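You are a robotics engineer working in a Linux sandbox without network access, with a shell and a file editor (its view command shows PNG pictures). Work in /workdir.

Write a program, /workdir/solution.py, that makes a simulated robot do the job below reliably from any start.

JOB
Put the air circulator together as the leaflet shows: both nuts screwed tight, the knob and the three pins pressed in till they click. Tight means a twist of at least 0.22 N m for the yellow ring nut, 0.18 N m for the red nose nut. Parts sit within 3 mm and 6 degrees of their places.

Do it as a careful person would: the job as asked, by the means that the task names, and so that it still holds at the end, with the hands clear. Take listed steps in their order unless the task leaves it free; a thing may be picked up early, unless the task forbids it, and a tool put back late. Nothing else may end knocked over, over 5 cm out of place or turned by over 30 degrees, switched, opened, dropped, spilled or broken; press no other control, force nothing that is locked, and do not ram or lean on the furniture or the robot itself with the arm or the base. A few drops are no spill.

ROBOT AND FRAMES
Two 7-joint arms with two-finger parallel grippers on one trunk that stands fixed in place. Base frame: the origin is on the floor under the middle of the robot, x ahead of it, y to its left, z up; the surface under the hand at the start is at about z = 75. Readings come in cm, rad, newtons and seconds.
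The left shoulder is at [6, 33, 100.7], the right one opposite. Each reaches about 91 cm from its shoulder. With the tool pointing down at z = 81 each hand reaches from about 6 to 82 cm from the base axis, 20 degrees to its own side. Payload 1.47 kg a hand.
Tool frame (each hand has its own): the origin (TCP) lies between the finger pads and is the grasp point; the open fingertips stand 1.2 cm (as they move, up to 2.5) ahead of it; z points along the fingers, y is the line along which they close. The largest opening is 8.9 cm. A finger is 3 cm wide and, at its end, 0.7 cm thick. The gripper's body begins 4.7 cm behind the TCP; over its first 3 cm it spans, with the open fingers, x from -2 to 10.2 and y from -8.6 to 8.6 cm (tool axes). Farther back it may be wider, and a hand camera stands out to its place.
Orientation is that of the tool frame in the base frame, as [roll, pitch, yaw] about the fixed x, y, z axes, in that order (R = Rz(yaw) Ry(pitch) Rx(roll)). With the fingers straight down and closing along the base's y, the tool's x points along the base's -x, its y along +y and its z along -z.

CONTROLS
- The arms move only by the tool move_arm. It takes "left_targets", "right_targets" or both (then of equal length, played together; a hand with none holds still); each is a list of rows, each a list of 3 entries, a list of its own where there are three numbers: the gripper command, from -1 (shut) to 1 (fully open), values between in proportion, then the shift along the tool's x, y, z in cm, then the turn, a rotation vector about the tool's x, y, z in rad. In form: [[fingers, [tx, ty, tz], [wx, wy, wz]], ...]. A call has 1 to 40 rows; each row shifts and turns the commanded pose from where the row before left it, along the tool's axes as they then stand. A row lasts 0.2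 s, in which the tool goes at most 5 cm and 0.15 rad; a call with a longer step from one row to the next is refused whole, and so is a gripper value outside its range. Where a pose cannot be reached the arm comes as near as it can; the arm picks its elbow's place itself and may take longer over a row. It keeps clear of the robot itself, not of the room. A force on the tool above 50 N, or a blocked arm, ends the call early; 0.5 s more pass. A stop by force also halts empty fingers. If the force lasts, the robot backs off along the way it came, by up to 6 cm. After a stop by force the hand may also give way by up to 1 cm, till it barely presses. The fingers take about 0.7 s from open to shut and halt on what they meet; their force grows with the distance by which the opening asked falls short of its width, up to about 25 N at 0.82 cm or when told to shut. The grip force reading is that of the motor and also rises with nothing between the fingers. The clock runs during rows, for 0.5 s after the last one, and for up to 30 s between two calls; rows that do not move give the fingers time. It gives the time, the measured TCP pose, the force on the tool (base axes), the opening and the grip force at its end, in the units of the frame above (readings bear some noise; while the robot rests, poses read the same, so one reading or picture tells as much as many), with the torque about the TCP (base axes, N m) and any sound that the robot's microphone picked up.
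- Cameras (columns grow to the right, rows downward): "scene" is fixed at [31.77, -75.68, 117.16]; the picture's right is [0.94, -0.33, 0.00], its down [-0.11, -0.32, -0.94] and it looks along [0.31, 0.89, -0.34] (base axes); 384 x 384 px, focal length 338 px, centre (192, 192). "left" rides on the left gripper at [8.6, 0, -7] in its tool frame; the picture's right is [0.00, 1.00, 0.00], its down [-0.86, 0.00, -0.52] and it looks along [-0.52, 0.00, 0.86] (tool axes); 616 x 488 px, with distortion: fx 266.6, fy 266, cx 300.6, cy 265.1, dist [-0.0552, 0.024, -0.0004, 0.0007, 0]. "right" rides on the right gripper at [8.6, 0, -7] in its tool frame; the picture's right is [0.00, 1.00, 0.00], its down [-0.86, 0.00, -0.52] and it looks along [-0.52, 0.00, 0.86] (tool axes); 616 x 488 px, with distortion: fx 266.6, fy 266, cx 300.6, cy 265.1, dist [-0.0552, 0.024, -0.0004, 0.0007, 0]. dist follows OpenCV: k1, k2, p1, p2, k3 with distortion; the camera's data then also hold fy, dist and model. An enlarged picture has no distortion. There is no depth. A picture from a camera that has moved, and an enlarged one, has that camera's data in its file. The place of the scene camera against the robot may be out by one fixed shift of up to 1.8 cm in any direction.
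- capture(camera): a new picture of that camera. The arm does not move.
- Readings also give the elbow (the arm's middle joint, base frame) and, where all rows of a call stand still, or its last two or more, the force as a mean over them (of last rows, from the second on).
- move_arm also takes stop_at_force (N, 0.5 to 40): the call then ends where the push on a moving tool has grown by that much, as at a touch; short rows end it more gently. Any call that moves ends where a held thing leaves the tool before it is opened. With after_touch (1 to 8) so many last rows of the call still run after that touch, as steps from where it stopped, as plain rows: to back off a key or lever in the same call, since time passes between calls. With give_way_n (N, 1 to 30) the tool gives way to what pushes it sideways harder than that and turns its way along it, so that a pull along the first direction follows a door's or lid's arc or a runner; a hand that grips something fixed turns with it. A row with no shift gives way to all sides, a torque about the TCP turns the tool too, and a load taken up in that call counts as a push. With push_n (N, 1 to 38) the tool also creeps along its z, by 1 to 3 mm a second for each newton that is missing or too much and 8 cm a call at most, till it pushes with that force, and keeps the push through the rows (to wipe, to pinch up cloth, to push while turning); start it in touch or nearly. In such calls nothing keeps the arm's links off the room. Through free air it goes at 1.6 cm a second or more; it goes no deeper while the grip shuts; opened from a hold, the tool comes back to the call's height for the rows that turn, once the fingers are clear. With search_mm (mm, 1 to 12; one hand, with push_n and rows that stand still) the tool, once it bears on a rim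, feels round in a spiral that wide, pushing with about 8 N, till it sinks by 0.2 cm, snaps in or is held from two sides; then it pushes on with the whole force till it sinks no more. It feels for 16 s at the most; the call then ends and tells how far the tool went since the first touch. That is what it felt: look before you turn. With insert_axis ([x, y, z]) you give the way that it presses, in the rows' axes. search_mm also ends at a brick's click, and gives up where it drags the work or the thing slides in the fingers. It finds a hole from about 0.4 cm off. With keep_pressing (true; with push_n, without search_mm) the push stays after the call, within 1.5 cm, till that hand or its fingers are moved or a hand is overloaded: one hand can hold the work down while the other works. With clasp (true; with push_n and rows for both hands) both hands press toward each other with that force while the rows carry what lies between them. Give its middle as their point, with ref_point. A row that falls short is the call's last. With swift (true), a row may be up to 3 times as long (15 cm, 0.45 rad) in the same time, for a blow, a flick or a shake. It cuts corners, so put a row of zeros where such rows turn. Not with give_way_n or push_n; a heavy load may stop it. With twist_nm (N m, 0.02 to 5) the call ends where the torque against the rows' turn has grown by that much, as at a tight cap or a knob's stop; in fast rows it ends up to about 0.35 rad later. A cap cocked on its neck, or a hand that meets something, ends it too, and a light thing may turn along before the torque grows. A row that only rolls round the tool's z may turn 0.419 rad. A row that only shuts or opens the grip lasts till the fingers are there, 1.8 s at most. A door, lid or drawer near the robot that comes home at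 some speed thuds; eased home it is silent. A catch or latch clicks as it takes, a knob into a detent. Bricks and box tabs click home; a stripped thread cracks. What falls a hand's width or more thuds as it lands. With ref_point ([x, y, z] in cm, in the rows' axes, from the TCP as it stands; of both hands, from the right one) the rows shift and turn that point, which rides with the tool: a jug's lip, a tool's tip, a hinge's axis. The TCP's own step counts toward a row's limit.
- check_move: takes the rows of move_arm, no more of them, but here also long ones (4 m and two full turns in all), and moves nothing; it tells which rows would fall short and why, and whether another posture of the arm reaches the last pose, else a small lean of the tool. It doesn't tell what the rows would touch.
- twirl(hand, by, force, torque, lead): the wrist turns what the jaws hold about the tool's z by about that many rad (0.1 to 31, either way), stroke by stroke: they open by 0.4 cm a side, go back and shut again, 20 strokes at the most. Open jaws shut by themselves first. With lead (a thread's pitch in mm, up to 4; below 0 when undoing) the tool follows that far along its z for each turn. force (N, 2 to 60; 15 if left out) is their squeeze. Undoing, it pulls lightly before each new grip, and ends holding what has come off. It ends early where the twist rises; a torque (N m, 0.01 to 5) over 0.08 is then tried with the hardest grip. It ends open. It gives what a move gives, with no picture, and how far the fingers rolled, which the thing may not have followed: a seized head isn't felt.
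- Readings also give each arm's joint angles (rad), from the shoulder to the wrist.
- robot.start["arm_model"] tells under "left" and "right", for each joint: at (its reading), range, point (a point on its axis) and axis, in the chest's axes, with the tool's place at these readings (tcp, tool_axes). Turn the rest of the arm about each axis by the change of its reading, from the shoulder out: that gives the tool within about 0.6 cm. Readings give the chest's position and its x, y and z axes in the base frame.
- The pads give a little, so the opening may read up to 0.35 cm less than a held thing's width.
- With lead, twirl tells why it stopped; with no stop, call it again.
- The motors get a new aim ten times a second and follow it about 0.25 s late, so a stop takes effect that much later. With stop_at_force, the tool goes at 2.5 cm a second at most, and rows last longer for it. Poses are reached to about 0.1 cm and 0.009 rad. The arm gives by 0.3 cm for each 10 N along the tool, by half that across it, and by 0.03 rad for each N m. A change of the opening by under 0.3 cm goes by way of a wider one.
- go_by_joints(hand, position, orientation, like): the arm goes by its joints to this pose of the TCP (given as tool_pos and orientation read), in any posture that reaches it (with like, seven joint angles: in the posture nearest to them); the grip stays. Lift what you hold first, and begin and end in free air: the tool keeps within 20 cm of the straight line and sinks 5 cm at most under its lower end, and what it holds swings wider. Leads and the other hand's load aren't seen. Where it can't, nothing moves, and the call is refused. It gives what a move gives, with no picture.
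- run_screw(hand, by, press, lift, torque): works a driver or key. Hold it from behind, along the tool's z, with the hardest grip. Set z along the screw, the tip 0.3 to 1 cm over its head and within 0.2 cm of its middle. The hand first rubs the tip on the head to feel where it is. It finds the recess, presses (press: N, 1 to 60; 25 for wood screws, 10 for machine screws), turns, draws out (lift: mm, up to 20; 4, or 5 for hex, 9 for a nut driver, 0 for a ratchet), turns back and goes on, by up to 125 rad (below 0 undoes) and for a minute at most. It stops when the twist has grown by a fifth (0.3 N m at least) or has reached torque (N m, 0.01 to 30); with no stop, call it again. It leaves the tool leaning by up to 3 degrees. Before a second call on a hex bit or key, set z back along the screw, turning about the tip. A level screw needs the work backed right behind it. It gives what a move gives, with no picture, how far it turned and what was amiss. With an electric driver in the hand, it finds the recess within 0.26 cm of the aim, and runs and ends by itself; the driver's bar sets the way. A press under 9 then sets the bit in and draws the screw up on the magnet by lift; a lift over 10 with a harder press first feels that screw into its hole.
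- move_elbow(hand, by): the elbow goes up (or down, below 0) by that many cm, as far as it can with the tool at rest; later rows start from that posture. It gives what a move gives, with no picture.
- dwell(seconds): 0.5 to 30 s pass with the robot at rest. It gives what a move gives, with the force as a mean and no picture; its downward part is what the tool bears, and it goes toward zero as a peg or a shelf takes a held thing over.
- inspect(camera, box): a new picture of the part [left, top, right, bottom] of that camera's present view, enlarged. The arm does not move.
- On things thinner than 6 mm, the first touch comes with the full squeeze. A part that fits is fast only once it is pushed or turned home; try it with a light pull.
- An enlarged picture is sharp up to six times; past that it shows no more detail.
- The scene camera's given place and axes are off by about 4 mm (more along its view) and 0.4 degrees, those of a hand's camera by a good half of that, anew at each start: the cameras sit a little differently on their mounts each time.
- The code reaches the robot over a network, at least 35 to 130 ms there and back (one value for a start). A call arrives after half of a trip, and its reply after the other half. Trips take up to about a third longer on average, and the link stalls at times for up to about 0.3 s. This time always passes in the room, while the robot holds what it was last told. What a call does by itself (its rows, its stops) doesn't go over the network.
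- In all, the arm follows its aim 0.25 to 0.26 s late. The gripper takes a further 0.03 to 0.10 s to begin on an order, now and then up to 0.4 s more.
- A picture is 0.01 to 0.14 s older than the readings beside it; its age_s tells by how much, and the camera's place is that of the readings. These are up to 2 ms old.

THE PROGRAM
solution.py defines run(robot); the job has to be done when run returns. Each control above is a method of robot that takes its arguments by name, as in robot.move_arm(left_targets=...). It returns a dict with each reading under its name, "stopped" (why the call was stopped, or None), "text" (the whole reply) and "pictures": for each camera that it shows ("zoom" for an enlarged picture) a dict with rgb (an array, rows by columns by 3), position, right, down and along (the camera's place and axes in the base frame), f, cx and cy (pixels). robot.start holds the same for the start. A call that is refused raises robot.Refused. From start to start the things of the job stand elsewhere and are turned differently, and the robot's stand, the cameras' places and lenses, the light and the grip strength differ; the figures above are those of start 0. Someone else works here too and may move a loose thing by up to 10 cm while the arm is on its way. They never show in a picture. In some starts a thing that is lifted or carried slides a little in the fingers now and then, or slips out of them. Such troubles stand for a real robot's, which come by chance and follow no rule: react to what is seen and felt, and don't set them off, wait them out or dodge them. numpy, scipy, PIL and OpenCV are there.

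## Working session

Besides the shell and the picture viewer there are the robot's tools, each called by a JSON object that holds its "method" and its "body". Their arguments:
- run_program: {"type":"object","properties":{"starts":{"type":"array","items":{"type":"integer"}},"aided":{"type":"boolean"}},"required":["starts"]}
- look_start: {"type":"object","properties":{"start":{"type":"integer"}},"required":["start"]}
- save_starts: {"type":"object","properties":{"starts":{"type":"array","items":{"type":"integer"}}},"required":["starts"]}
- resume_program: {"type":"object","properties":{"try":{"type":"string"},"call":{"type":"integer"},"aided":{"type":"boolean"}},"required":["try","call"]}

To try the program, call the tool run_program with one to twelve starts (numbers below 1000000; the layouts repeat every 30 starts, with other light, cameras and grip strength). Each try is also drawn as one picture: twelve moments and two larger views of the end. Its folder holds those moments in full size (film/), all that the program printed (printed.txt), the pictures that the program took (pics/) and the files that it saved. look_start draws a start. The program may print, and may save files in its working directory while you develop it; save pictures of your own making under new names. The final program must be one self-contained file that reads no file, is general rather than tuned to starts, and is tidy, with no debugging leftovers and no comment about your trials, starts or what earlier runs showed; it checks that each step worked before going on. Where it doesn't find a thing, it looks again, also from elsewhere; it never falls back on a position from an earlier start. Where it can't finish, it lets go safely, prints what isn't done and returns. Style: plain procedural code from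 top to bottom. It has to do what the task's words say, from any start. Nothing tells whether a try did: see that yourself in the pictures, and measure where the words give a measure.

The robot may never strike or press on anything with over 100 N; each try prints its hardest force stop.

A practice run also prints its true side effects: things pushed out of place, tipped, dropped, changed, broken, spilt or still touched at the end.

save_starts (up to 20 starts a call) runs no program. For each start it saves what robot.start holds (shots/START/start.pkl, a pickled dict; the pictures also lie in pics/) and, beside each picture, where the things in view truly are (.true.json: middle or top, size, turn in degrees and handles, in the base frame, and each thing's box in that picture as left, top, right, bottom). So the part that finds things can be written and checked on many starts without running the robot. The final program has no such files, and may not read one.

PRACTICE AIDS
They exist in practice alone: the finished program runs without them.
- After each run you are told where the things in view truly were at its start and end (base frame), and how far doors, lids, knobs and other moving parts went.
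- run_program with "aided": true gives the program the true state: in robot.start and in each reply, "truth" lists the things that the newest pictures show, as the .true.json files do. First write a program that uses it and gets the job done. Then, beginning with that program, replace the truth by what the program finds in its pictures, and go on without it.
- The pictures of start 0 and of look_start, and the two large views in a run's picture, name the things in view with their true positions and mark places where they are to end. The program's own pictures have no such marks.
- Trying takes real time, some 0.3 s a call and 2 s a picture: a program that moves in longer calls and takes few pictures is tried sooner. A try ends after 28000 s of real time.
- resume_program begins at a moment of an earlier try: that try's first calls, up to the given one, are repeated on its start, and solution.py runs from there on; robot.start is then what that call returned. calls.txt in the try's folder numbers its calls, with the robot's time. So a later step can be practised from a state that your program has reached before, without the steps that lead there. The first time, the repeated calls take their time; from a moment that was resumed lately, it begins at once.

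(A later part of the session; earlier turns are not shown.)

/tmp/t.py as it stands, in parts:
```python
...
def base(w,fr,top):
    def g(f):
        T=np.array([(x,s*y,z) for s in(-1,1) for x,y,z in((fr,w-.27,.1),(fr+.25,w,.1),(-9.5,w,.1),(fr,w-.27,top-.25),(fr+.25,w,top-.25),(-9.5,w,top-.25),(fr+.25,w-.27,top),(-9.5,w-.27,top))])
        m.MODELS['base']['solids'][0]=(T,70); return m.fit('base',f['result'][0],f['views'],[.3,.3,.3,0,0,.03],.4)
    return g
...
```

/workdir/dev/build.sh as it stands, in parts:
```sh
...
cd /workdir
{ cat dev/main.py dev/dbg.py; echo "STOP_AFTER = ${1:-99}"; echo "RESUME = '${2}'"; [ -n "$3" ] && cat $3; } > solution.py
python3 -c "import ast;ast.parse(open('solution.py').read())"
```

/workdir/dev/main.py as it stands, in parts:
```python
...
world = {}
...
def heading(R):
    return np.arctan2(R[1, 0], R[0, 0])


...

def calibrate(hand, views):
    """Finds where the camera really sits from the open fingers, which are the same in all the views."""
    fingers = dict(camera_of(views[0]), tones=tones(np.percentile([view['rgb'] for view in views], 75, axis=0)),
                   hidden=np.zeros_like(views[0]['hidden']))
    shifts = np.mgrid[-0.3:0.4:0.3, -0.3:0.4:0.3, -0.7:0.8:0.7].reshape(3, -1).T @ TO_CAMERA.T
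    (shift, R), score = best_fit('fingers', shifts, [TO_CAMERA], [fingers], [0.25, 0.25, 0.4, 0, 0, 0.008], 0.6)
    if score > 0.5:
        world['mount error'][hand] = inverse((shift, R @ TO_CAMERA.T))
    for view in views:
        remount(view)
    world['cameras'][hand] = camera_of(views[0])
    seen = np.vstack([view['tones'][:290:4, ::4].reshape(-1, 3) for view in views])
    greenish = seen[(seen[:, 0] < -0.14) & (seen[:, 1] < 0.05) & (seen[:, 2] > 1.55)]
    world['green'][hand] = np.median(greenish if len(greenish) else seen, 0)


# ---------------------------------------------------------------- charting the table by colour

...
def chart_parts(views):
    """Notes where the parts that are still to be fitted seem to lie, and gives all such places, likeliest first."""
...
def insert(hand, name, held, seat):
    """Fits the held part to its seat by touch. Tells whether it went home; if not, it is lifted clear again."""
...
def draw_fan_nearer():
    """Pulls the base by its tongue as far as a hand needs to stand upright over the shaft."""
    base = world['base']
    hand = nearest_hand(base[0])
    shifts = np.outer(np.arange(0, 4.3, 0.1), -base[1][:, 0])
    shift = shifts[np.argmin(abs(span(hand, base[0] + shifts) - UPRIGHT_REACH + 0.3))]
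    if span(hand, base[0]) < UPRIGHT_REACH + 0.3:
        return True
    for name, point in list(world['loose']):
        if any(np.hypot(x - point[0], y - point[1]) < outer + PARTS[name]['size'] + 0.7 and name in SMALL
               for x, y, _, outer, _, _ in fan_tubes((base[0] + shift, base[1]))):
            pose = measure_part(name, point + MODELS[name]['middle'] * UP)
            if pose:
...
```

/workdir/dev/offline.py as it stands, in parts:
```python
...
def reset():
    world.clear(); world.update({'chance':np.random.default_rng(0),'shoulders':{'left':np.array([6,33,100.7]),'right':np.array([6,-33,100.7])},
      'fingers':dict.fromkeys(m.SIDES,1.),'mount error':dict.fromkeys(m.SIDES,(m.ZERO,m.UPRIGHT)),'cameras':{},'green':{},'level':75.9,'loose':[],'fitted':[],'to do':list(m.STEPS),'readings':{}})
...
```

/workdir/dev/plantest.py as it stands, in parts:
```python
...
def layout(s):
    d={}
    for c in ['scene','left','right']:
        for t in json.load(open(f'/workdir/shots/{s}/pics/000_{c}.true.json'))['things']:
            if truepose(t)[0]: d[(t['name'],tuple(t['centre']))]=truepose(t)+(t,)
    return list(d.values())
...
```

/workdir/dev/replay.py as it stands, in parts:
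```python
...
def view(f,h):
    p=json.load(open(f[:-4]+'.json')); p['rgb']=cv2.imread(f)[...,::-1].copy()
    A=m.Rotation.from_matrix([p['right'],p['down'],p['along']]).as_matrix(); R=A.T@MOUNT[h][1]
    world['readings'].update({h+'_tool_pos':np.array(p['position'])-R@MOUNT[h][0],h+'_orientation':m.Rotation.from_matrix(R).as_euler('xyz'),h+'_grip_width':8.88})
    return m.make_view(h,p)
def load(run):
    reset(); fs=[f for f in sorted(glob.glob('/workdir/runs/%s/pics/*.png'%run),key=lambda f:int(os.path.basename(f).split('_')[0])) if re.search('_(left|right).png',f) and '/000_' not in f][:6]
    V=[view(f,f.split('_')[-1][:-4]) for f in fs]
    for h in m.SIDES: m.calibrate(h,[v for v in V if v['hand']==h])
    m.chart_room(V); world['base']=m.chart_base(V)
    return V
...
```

View /tmp/a.png

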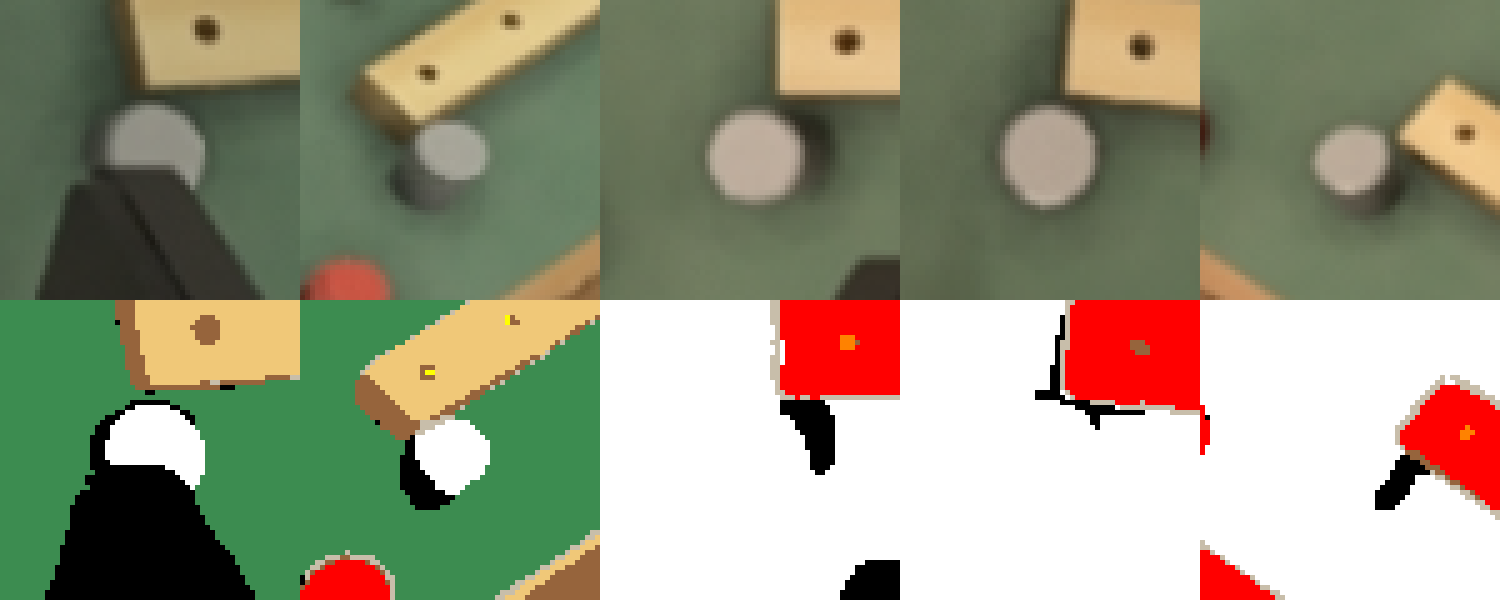

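```bash
cd /workdir; cat > dev/green.py <<'E'
import sys; sys.path.insert(0,'/workdir/dev')
from replay import *
from numpy.linalg import norm
def old(seen):
    g=seen[(seen[:,0]<-.14)&(seen[:,1]<.05)&(seen[:,2]>1.55)]; return np.median(g if len(g) else seen,0)
def new(seen):
    tone=np.median(seen[seen[:,0]<np.percentile(seen[:,0],12)],0)
    for _ in range(3): tone=np.median(seen[norm(seen-tone,axis=1)<.14],0)
    return tone
out=[]
for d in sorted(glob.glob('/workdir/runs/0[234]*')):
    if d.split('/')[-1]<'025': continue
    reset(); fs=[f for f in sorted(glob.glob(d+'/pics/*.png'),key=lambda f:int(os.path.basename(f).split('_')[0])) if re.search('_(left|right).png',f) and '/000_' not in f][:6]
    if [f[-8:-4] for f in fs]!=['left']*3+['ight']*3: continue
    V=[view(f,f.split('_')[-1][:-4]) for f in fs]; s=d.split('/')[-1]
    for h in m.SIDES:
        seen=np.vstack([v['tones'][:290:4,::4].reshape(-1,3) for v in V if v['hand']==h]); a,b=old(seen),new(seen)
        share=(norm((seen-b)[:,:2],axis=1)<.1).mean(); greener=((seen[:,0]<b[0]+.05)&(norm((seen-b)[:,:2],axis=1)>.15)).mean()
        out.append((norm(a-b),s,h,a,b,share,greener))
out.sort(key=lambda r:-r[0])
for r in out[:12]: print('%.3f'%r[0],*r[1:5],'share %.2f others %.3f'%r[5:])
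B=np.array([r[4] for r in out]); print(len(out),'range',B.min(0),B.max(0),'share min',min(r[5] for r in out),'others max',max(r[6] for r in out),'median diff',np.median([r[4]-r[3] for r in out],0))
E
python3 dev/green.py
```

```text
0.313 040_start25 right [-0.29 -0.44  1.73] [-0.1  -0.25  1.89] share 0.22 others 0.025
0.029 031_start75 left [-0.14 -0.22  1.83] [-0.12 -0.21  1.84] share 0.28 others 0.015
0.013 035_start91 left [-0.15 -0.15  1.89] [-0.13 -0.15  1.89] share 0.27 others 0.021
0.013 036_start91 left [-0.15 -0.15  1.9 ] [-0.13 -0.15  1.9 ] share 0.27 others 0.021
0.011 030_start63 right [-0.26 -0.12  1.81] [-0.26 -0.12  1.82] share 0.29 others 0.023
0.011 037_start101 right [-0.24 -0.15  1.89] [-0.24 -0.15  1.9 ] share 0.28 others 0.024
0.010 036_start94 right [-0.15 -0.22  1.88] [-0.14 -0.22  1.88] share 0.27 others 0.024
0.010 037_start94 right [-0.15 -0.22  1.88] [-0.14 -0.22  1.88] share 0.27 others 0.024
0.010 040_start24 right [-0.23 -0.17  1.88] [-0.23 -0.17  1.89] share 0.23 others 0.020
0.009 029_start39 right [-0.26 -0.1   1.93] [-0.26 -0.11  1.94] share 0.21 others 0.022
0.009 029_start44 right [-0.22 -0.15  1.9 ] [-0.22 -0.15  1.91] share 0.23 others 0.023
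0.009 039_start76 right [-0.26 -0.13  1.88] [-0.26 -0.13  1.89] share 0.29 others 0.028
160 range [-0.27 -0.26  1.76] [-0.1  -0.08  1.98] share min 0.20663582992350116 others max 0.029265255292652552 median diff [-0. -0.  0.]
```

```bash
cd /workdir; python3 - <<'E'
s=open('dev/main.py').read()
old=s[s.index("    seen = np.vstack([view['tones'][:290:4, ::4]"):s.index("# ---------------------------------------------------------------- charting the table by colour")]
new='''    world['green'][hand] = board_tone(views)


'''
s=s.replace(old,new)
old='''def calibrate(hand, views):
    """Finds where the camera really sits from the open fingers, which are the same in all the views."""
'''
new='''def board_tone(views):
    """The tone of the board under this camera's colour cast: that of the largest of the least red surfaces."""
    seen = np.vstack([view['tones'][:290:4, ::4].reshape(-1, 3) for view in views])
    tone = np.median(seen[seen[:, 0] <= np.percentile(seen[:, 0], 12)], 0)
    for _ in range(3):
        off = norm(seen - tone, axis=1)
        tone = np.median(seen[off < off.min() + 0.14], 0)
    return tone


'''+old
assert old in s
s=s.replace(old,new)
old='''    """Pulls the base by its tongue as far as a hand needs to stand upright over the shaft."""'''
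new='''    """Slides the base along its tongue as far as a hand needs to stand upright over the shaft."""'''
assert old in s
s=s.replace(old,new)
old="shifts = np.outer(np.arange(0, 4.3, 0.1), -base[1][:, 0])"
assert old in s
s=s.replace(old,"shifts = np.outer(np.arange(-4.2, 4.3, 0.1), base[1][:, 0])")
open('dev/main.py','w').write(s)
E
diff dev/main_040.py dev/main.py; ls shots | tr '\n' ' '
```

```text
692a693,702
> def board_tone(views):
>     """The tone of the board under this camera's colour cast: that of the largest of the least red surfaces."""
>     seen = np.vstack([view['tones'][:290:4, ::4].reshape(-1, 3) for view in views])
>     tone = np.median(seen[seen[:, 0] <= np.percentile(seen[:, 0], 12)], 0)
>     for _ in range(3):
>         off = norm(seen - tone, axis=1)
>         tone = np.median(seen[off < off.min() + 0.14], 0)
>     return tone
> 
> 
704,706c714
<     seen = np.vstack([view['tones'][:290:4, ::4].reshape(-1, 3) for view in views])
<     greenish = seen[(seen[:, 0] < -0.14) & (seen[:, 1] < 0.05) & (seen[:, 2] > 1.55)]
<     world['green'][hand] = np.median(greenish if len(greenish) else seen, 0)
---
>     world['green'][hand] = board_tone(views)
1381c1389
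<     """Pulls the base by its tongue as far as a hand needs to stand upright over the shaft."""
---
>     """Slides the base along its tongue as far as a hand needs to stand upright over the shaft."""
1384c1392
<     shifts = np.outer(np.arange(0, 4.3, 0.1), -base[1][:, 0])
---
>     shifts = np.outer(np.arange(-4.2, 4.3, 0.1), base[1][:, 0])
0 1 10 11 12 13 14 15 16 17 18 19 2 3 4 5 6 7 8 9 
```

{"method": "save_starts", "body": {"starts": [20,21,22,23,24,25,26,27,28,29]}}

```text
shots/20: start.pkl, pics/000_scene.true.json, pics/000_right.true.json, pics/000_left.true.json
shots/21: start.pkl, pics/000_scene.true.json, pics/000_right.true.json, pics/000_left.true.json
shots/22: start.pkl, pics/000_scene.true.json, pics/000_right.true.json, pics/000_left.true.json
shots/23: start.pkl, pics/000_scene.true.json, pics/000_right.true.json, pics/000_left.true.json
shots/24: start.pkl, pics/000_scene.true.json, pics/000_right.true.json, pics/000_left.true.json
shots/25: start.pkl, pics/000_scene.true.json, pics/000_right.true.json, pics/000_left.true.json
shots/26: start.pkl, pics/000_scene.true.json, pics/000_right.true.json, pics/000_left.true.json
shots/27: start.pkl, pics/000_scene.true.json, pics/000_right.true.json, pics/000_left.true.json
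shots/28: start.pkl, pics/000_scene.true.json, pics/000_right.true.json, pics/000_left.true.json
shots/29: start.pkl, pics/000_scene.true.json, pics/000_right.true.json, pics/000_left.true.json
```

```bash
cd /workdir; cat > dev/margins.py <<'E'
import sys; sys.path.insert(0,'/workdir/dev')
from replay import *
from plantest import layout
from numpy.linalg import norm
runs={}
for d in sorted(glob.glob('/workdir/runs/0[234]*')):
    r=d.split('/')[-1]
    if r<'027': continue
    fs=[f for f in sorted(glob.glob(d+'/pics/*.png'),key=lambda f:int(os.path.basename(f).split('_')[0])) if re.search('_(left|right).png',f) and '/000_' not in f][:6]
    if [f[-8:-4] for f in fs]==['left']*3+['ight']*3: runs[int(r.split('start')[1])]=r
for s in sorted(runs)[int(sys.argv[1])::2]:
    V=load(runs[s]); T=layout(s%30); B=[p for k,p,_ in T if k=='base'][0]
    o='%3d base %.1f/%.0f'%(s,norm((world['base'][0]-B[0])[:2]),np.degrees(m.heading(B[1].T@world['base'][1]))); world['base']=B
    for vs in (V,V[2::3]):
        o+=' |'
        for k,ps in m.chart_parts(vs).items():
            tr=[p[0] for n,p,_ in T if n==k]
            good=[sc for p,sc in ps if any(norm((p-t)[:2])<2.5 for t in tr)]; bad=[sc for p,sc in ps if not any(norm((p-t)[:2])<2.5 for t in tr)]
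            g=min(good) if len(good)>=len(tr) and good else 0; b=max(bad,default=0)
            if g<0.3 or g<1.5*b: o+=' %s %.2f/%.2f%s'%(k[:4],g,b,'(%d/%d)'%(len(good),len(tr)) if k=='pin' else '')
    print(o,flush=True)
E
(OMP_NUM_THREADS=1 python3 dev/margins.py 0 > /tmp/m0 2>&1 & OMP_NUM_THREADS=1 python3 dev/margins.py 1 > /tmp/m1 2>&1; wait); sort -n /tmp/m0 /tmp/m1
```

```text
 10 base 0.1/-3 | | pin 0.29/0.00(4/3)
 14 base 0.1/-3 | | pin 0.18/0.00(4/3)
 20 base 0.1/3 | |
 21 base 0.1/0 | | pin 0.34/0.37(4/3)
 22 base 0.3/-3 | |
 23 base 0.1/0 | | pin 0.28/0.00(4/3)
 24 base 0.2/4 | |
 25 base 0.2/3 | pin 0.23/0.00(4/3) | pin 0.21/0.00(5/3)
 26 base 0.1/0 | |
 27 base 0.2/0 | pin 0.22/0.00(4/3) | pin 0.24/0.00(5/3)
 28 base 0.2/4 | pin 0.15/0.00(5/3) |
 29 base 0.1/3 | pin 0.16/0.00(4/3) |
 35 base 0.3/0 | pin 0.18/0.00(4/3) |
 37 base 0.1/3 | |
 38 base 0.2/0 | |
 39 base 0.1/-3 | |
 41 base 0.2/3 | pin 0.28/0.00(5/3) |
 42 base 0.2/-3 | pin 0.51/0.45(3/3) | pin 0.45/0.43(3/3)
 43 base 0.2/0 | | pin 0.28/0.00(4/3)
 44 base 0.3/-3 | | pin 0.27/0.00(4/3)
 45 base 0.0/0 | | pin 0.16/0.00(4/3)
 46 base 0.1/3 | |
 47 base 0.1/3 | pin 0.16/0.00(4/3) | pin 0.27/0.00(4/3)
 48 base 0.1/3 | | pin 0.28/0.00(5/3)
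 49 base 0.1/0 | | pin 0.18/0.00(5/3)
 60 base 0.2/3 | pin 0.16/0.00(4/3) | pin 0.24/0.00(5/3)
 61 base 0.0/3 | |
 62 base 0.2/-3 | | pin 0.26/0.00(4/3)
 63 base 0.1/3 | | pin 0.20/0.00(5/3)
 64 base 0.2/0 | pin 0.23/0.00(4/3) |
 65 base 0.1/3 | | pin 0.16/0.00(5/3)
 66 base 0.1/0 | | pin 0.33/0.35(4/3)
 67 base 0.1/3 | | pin 0.22/0.00(5/3)
 68 base 0.3/0 | |
 69 base 0.0/-3 | | pin 0.17/0.00(4/3)
 70 base 0.2/-3 | | knob 0.75/0.52 pin 0.19/0.00(5/3)
 71 base 0.4/0 | pin 0.15/0.00(5/3) | pin 0.28/0.39(4/3)
 72 base 0.1/0 | pin 0.53/0.36(3/3) | pin 0.50/0.44(3/3)
 73 base 0.2/3 | pin 0.19/0.21(4/3) | pin 0.26/0.43(4/3)
 74 base 0.0/3 | pin 0.20/0.00(4/3) | pin 0.15/0.00(5/3)
 75 base 0.1/-3 | |
 76 base 0.1/0 | |
 77 base 0.0/3 | pin 0.17/0.00(4/3) |
 78 base 0.1/0 | | pin 0.24/0.00(4/3)
 79 base 0.1/-3 | | pin 0.18/0.00(5/3)
 90 base 0.1/-3 | pin 0.16/0.00(4/3) | pin 0.19/0.00(5/3)
 91 base 0.1/0 | |
 92 base 0.1/0 | | knob 0.79/0.60 pin 0.27/0.00(4/3)
 93 base 0.1/0 | pin 0.15/0.00(4/3) | pin 0.22/0.00(5/3)
 94 base 0.2/0 | pin 0.25/0.00(4/3) |
 95 base 0.1/3 | | pin 0.27/0.00(5/3)
 96 base 0.1/-3 | | pin 0.35/0.31(4/3)
 97 base 0.3/3 | |
 98 base 0.2/3 | |
 99 base 0.1/-3 | | pin 0.19/0.00(4/3)
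100 base 0.2/-3 | | knob 0.76/0.57 pin 0.18/0.00(4/3)
101 base 0.3/3 | pin 0.21/0.00(5/3) |
102 base 0.2/3 | pin 0.18/0.34(4/3) | pin 0.44/0.44(3/3)
103 base 0.1/3 | pin 0.15/0.00(4/3) |
106 base 0.1/0 | pin 0.16/0.00(4/3) | pin 0.26/0.00(5/3)
```

```bash
cd /workdir; cat > dev/last.py <<'E'
import sys,glob,os,json
from PIL import Image, ImageDraw
ds=sorted(glob.glob('/workdir/runs/%s_*'%sys.argv[1]),key=lambda d:int(d.split('start')[-1])); ds=[d for d in ds if d.split('start')[-1] not in sys.argv[2:]]
W=Image.new('RGB',(4*480,((len(ds)+3)//4)*380))
for i,d in enumerate(ds):
    fs=sorted(glob.glob(d+'/pics/*_zoom.png'),key=lambda f:int(os.path.basename(f).split('_')[0]))
    f=fs[-4]
    im=Image.open(f).convert('RGB').resize((480,380)).point(lambda v:255*(v/255)**.8); ImageDraw.Draw(im).text((4,4),d.split('_')[-1],fill='magenta'); W.paste(im,(i%4*480,i//4*380))
W.save('/tmp/a.png')
E
python3 dev/last.py 040 25
```

```text
(no output)
```

View /tmp/a.png

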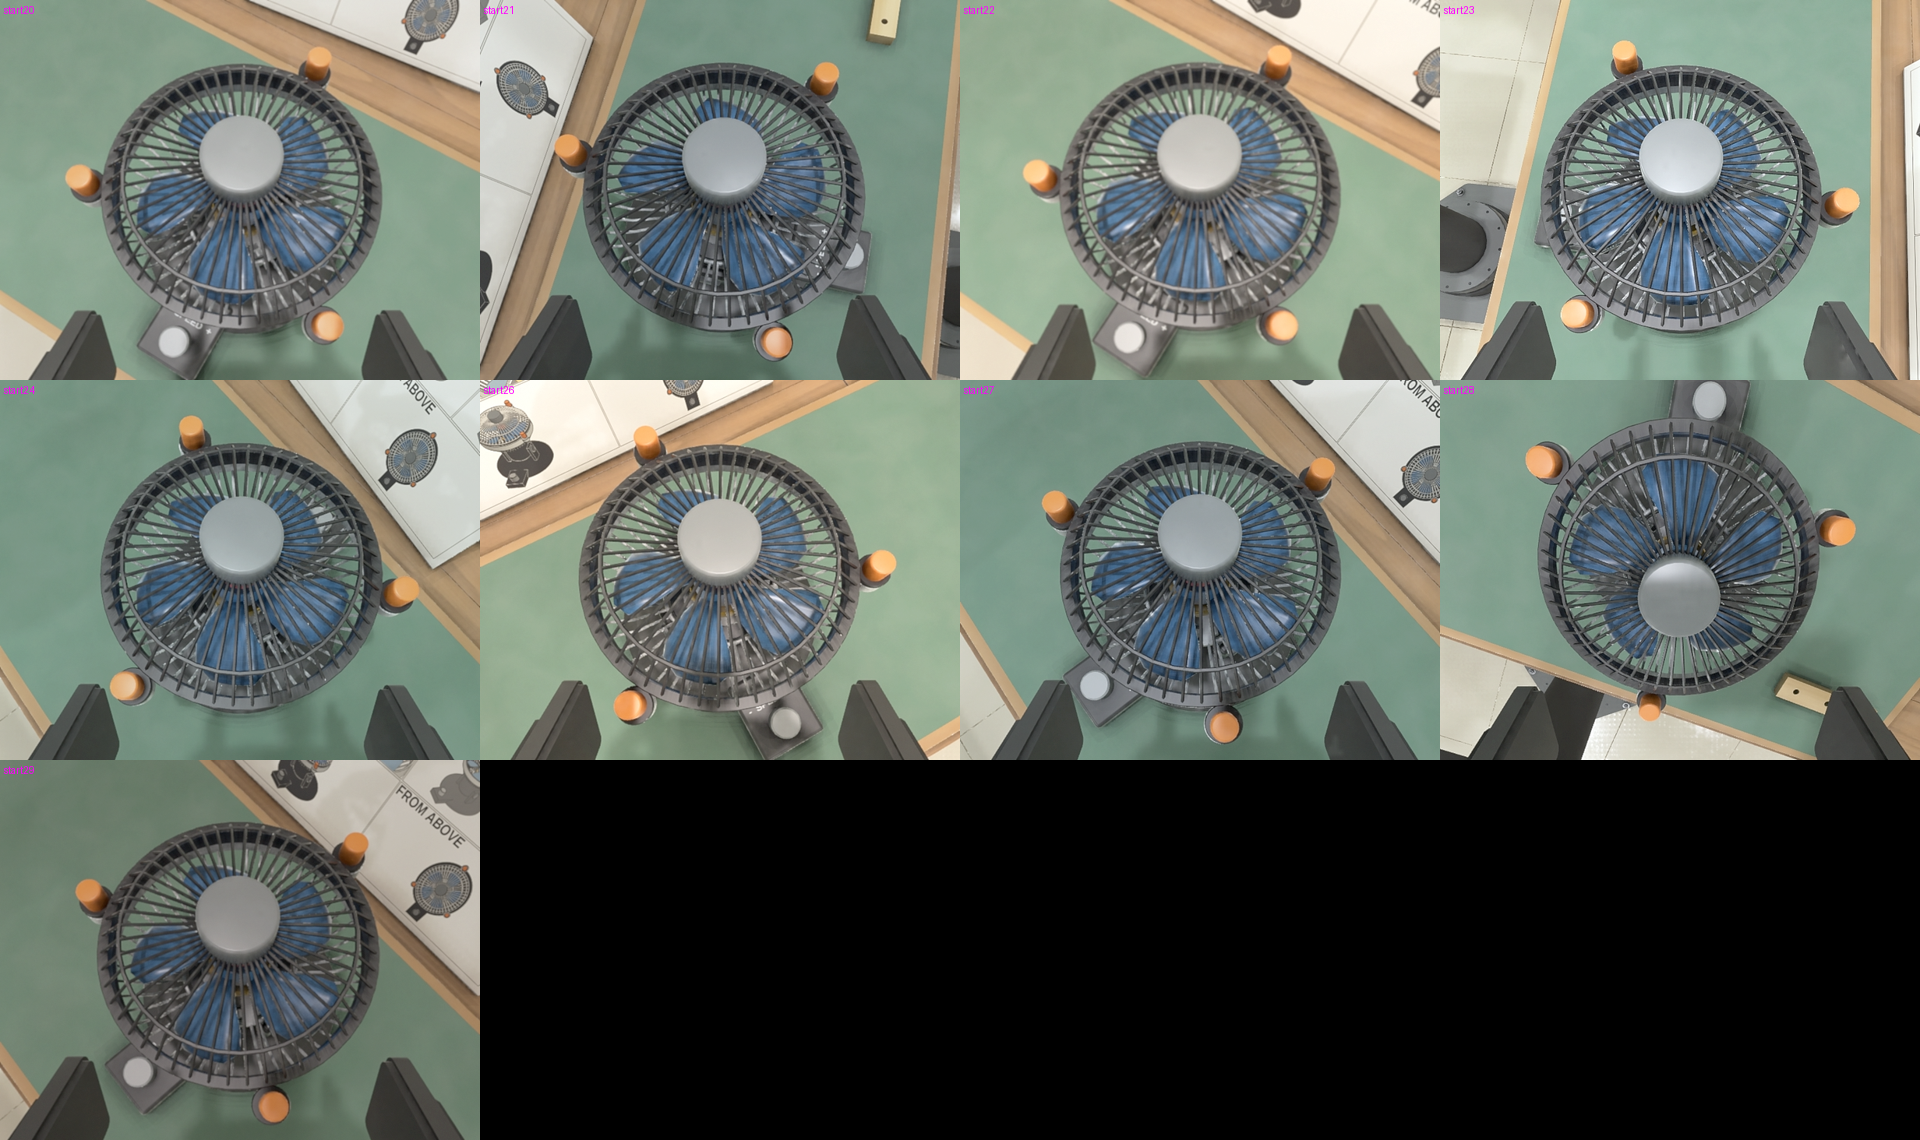

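```bash
cd /workdir; awk 'length>120' dev/main.py; cp dev/main.py dev/main_041.py; cp dev/main.py solution.py; md5sum solution.py
```

```text
52442335fdaaa5501e70687979eeaa03  solution.py
```

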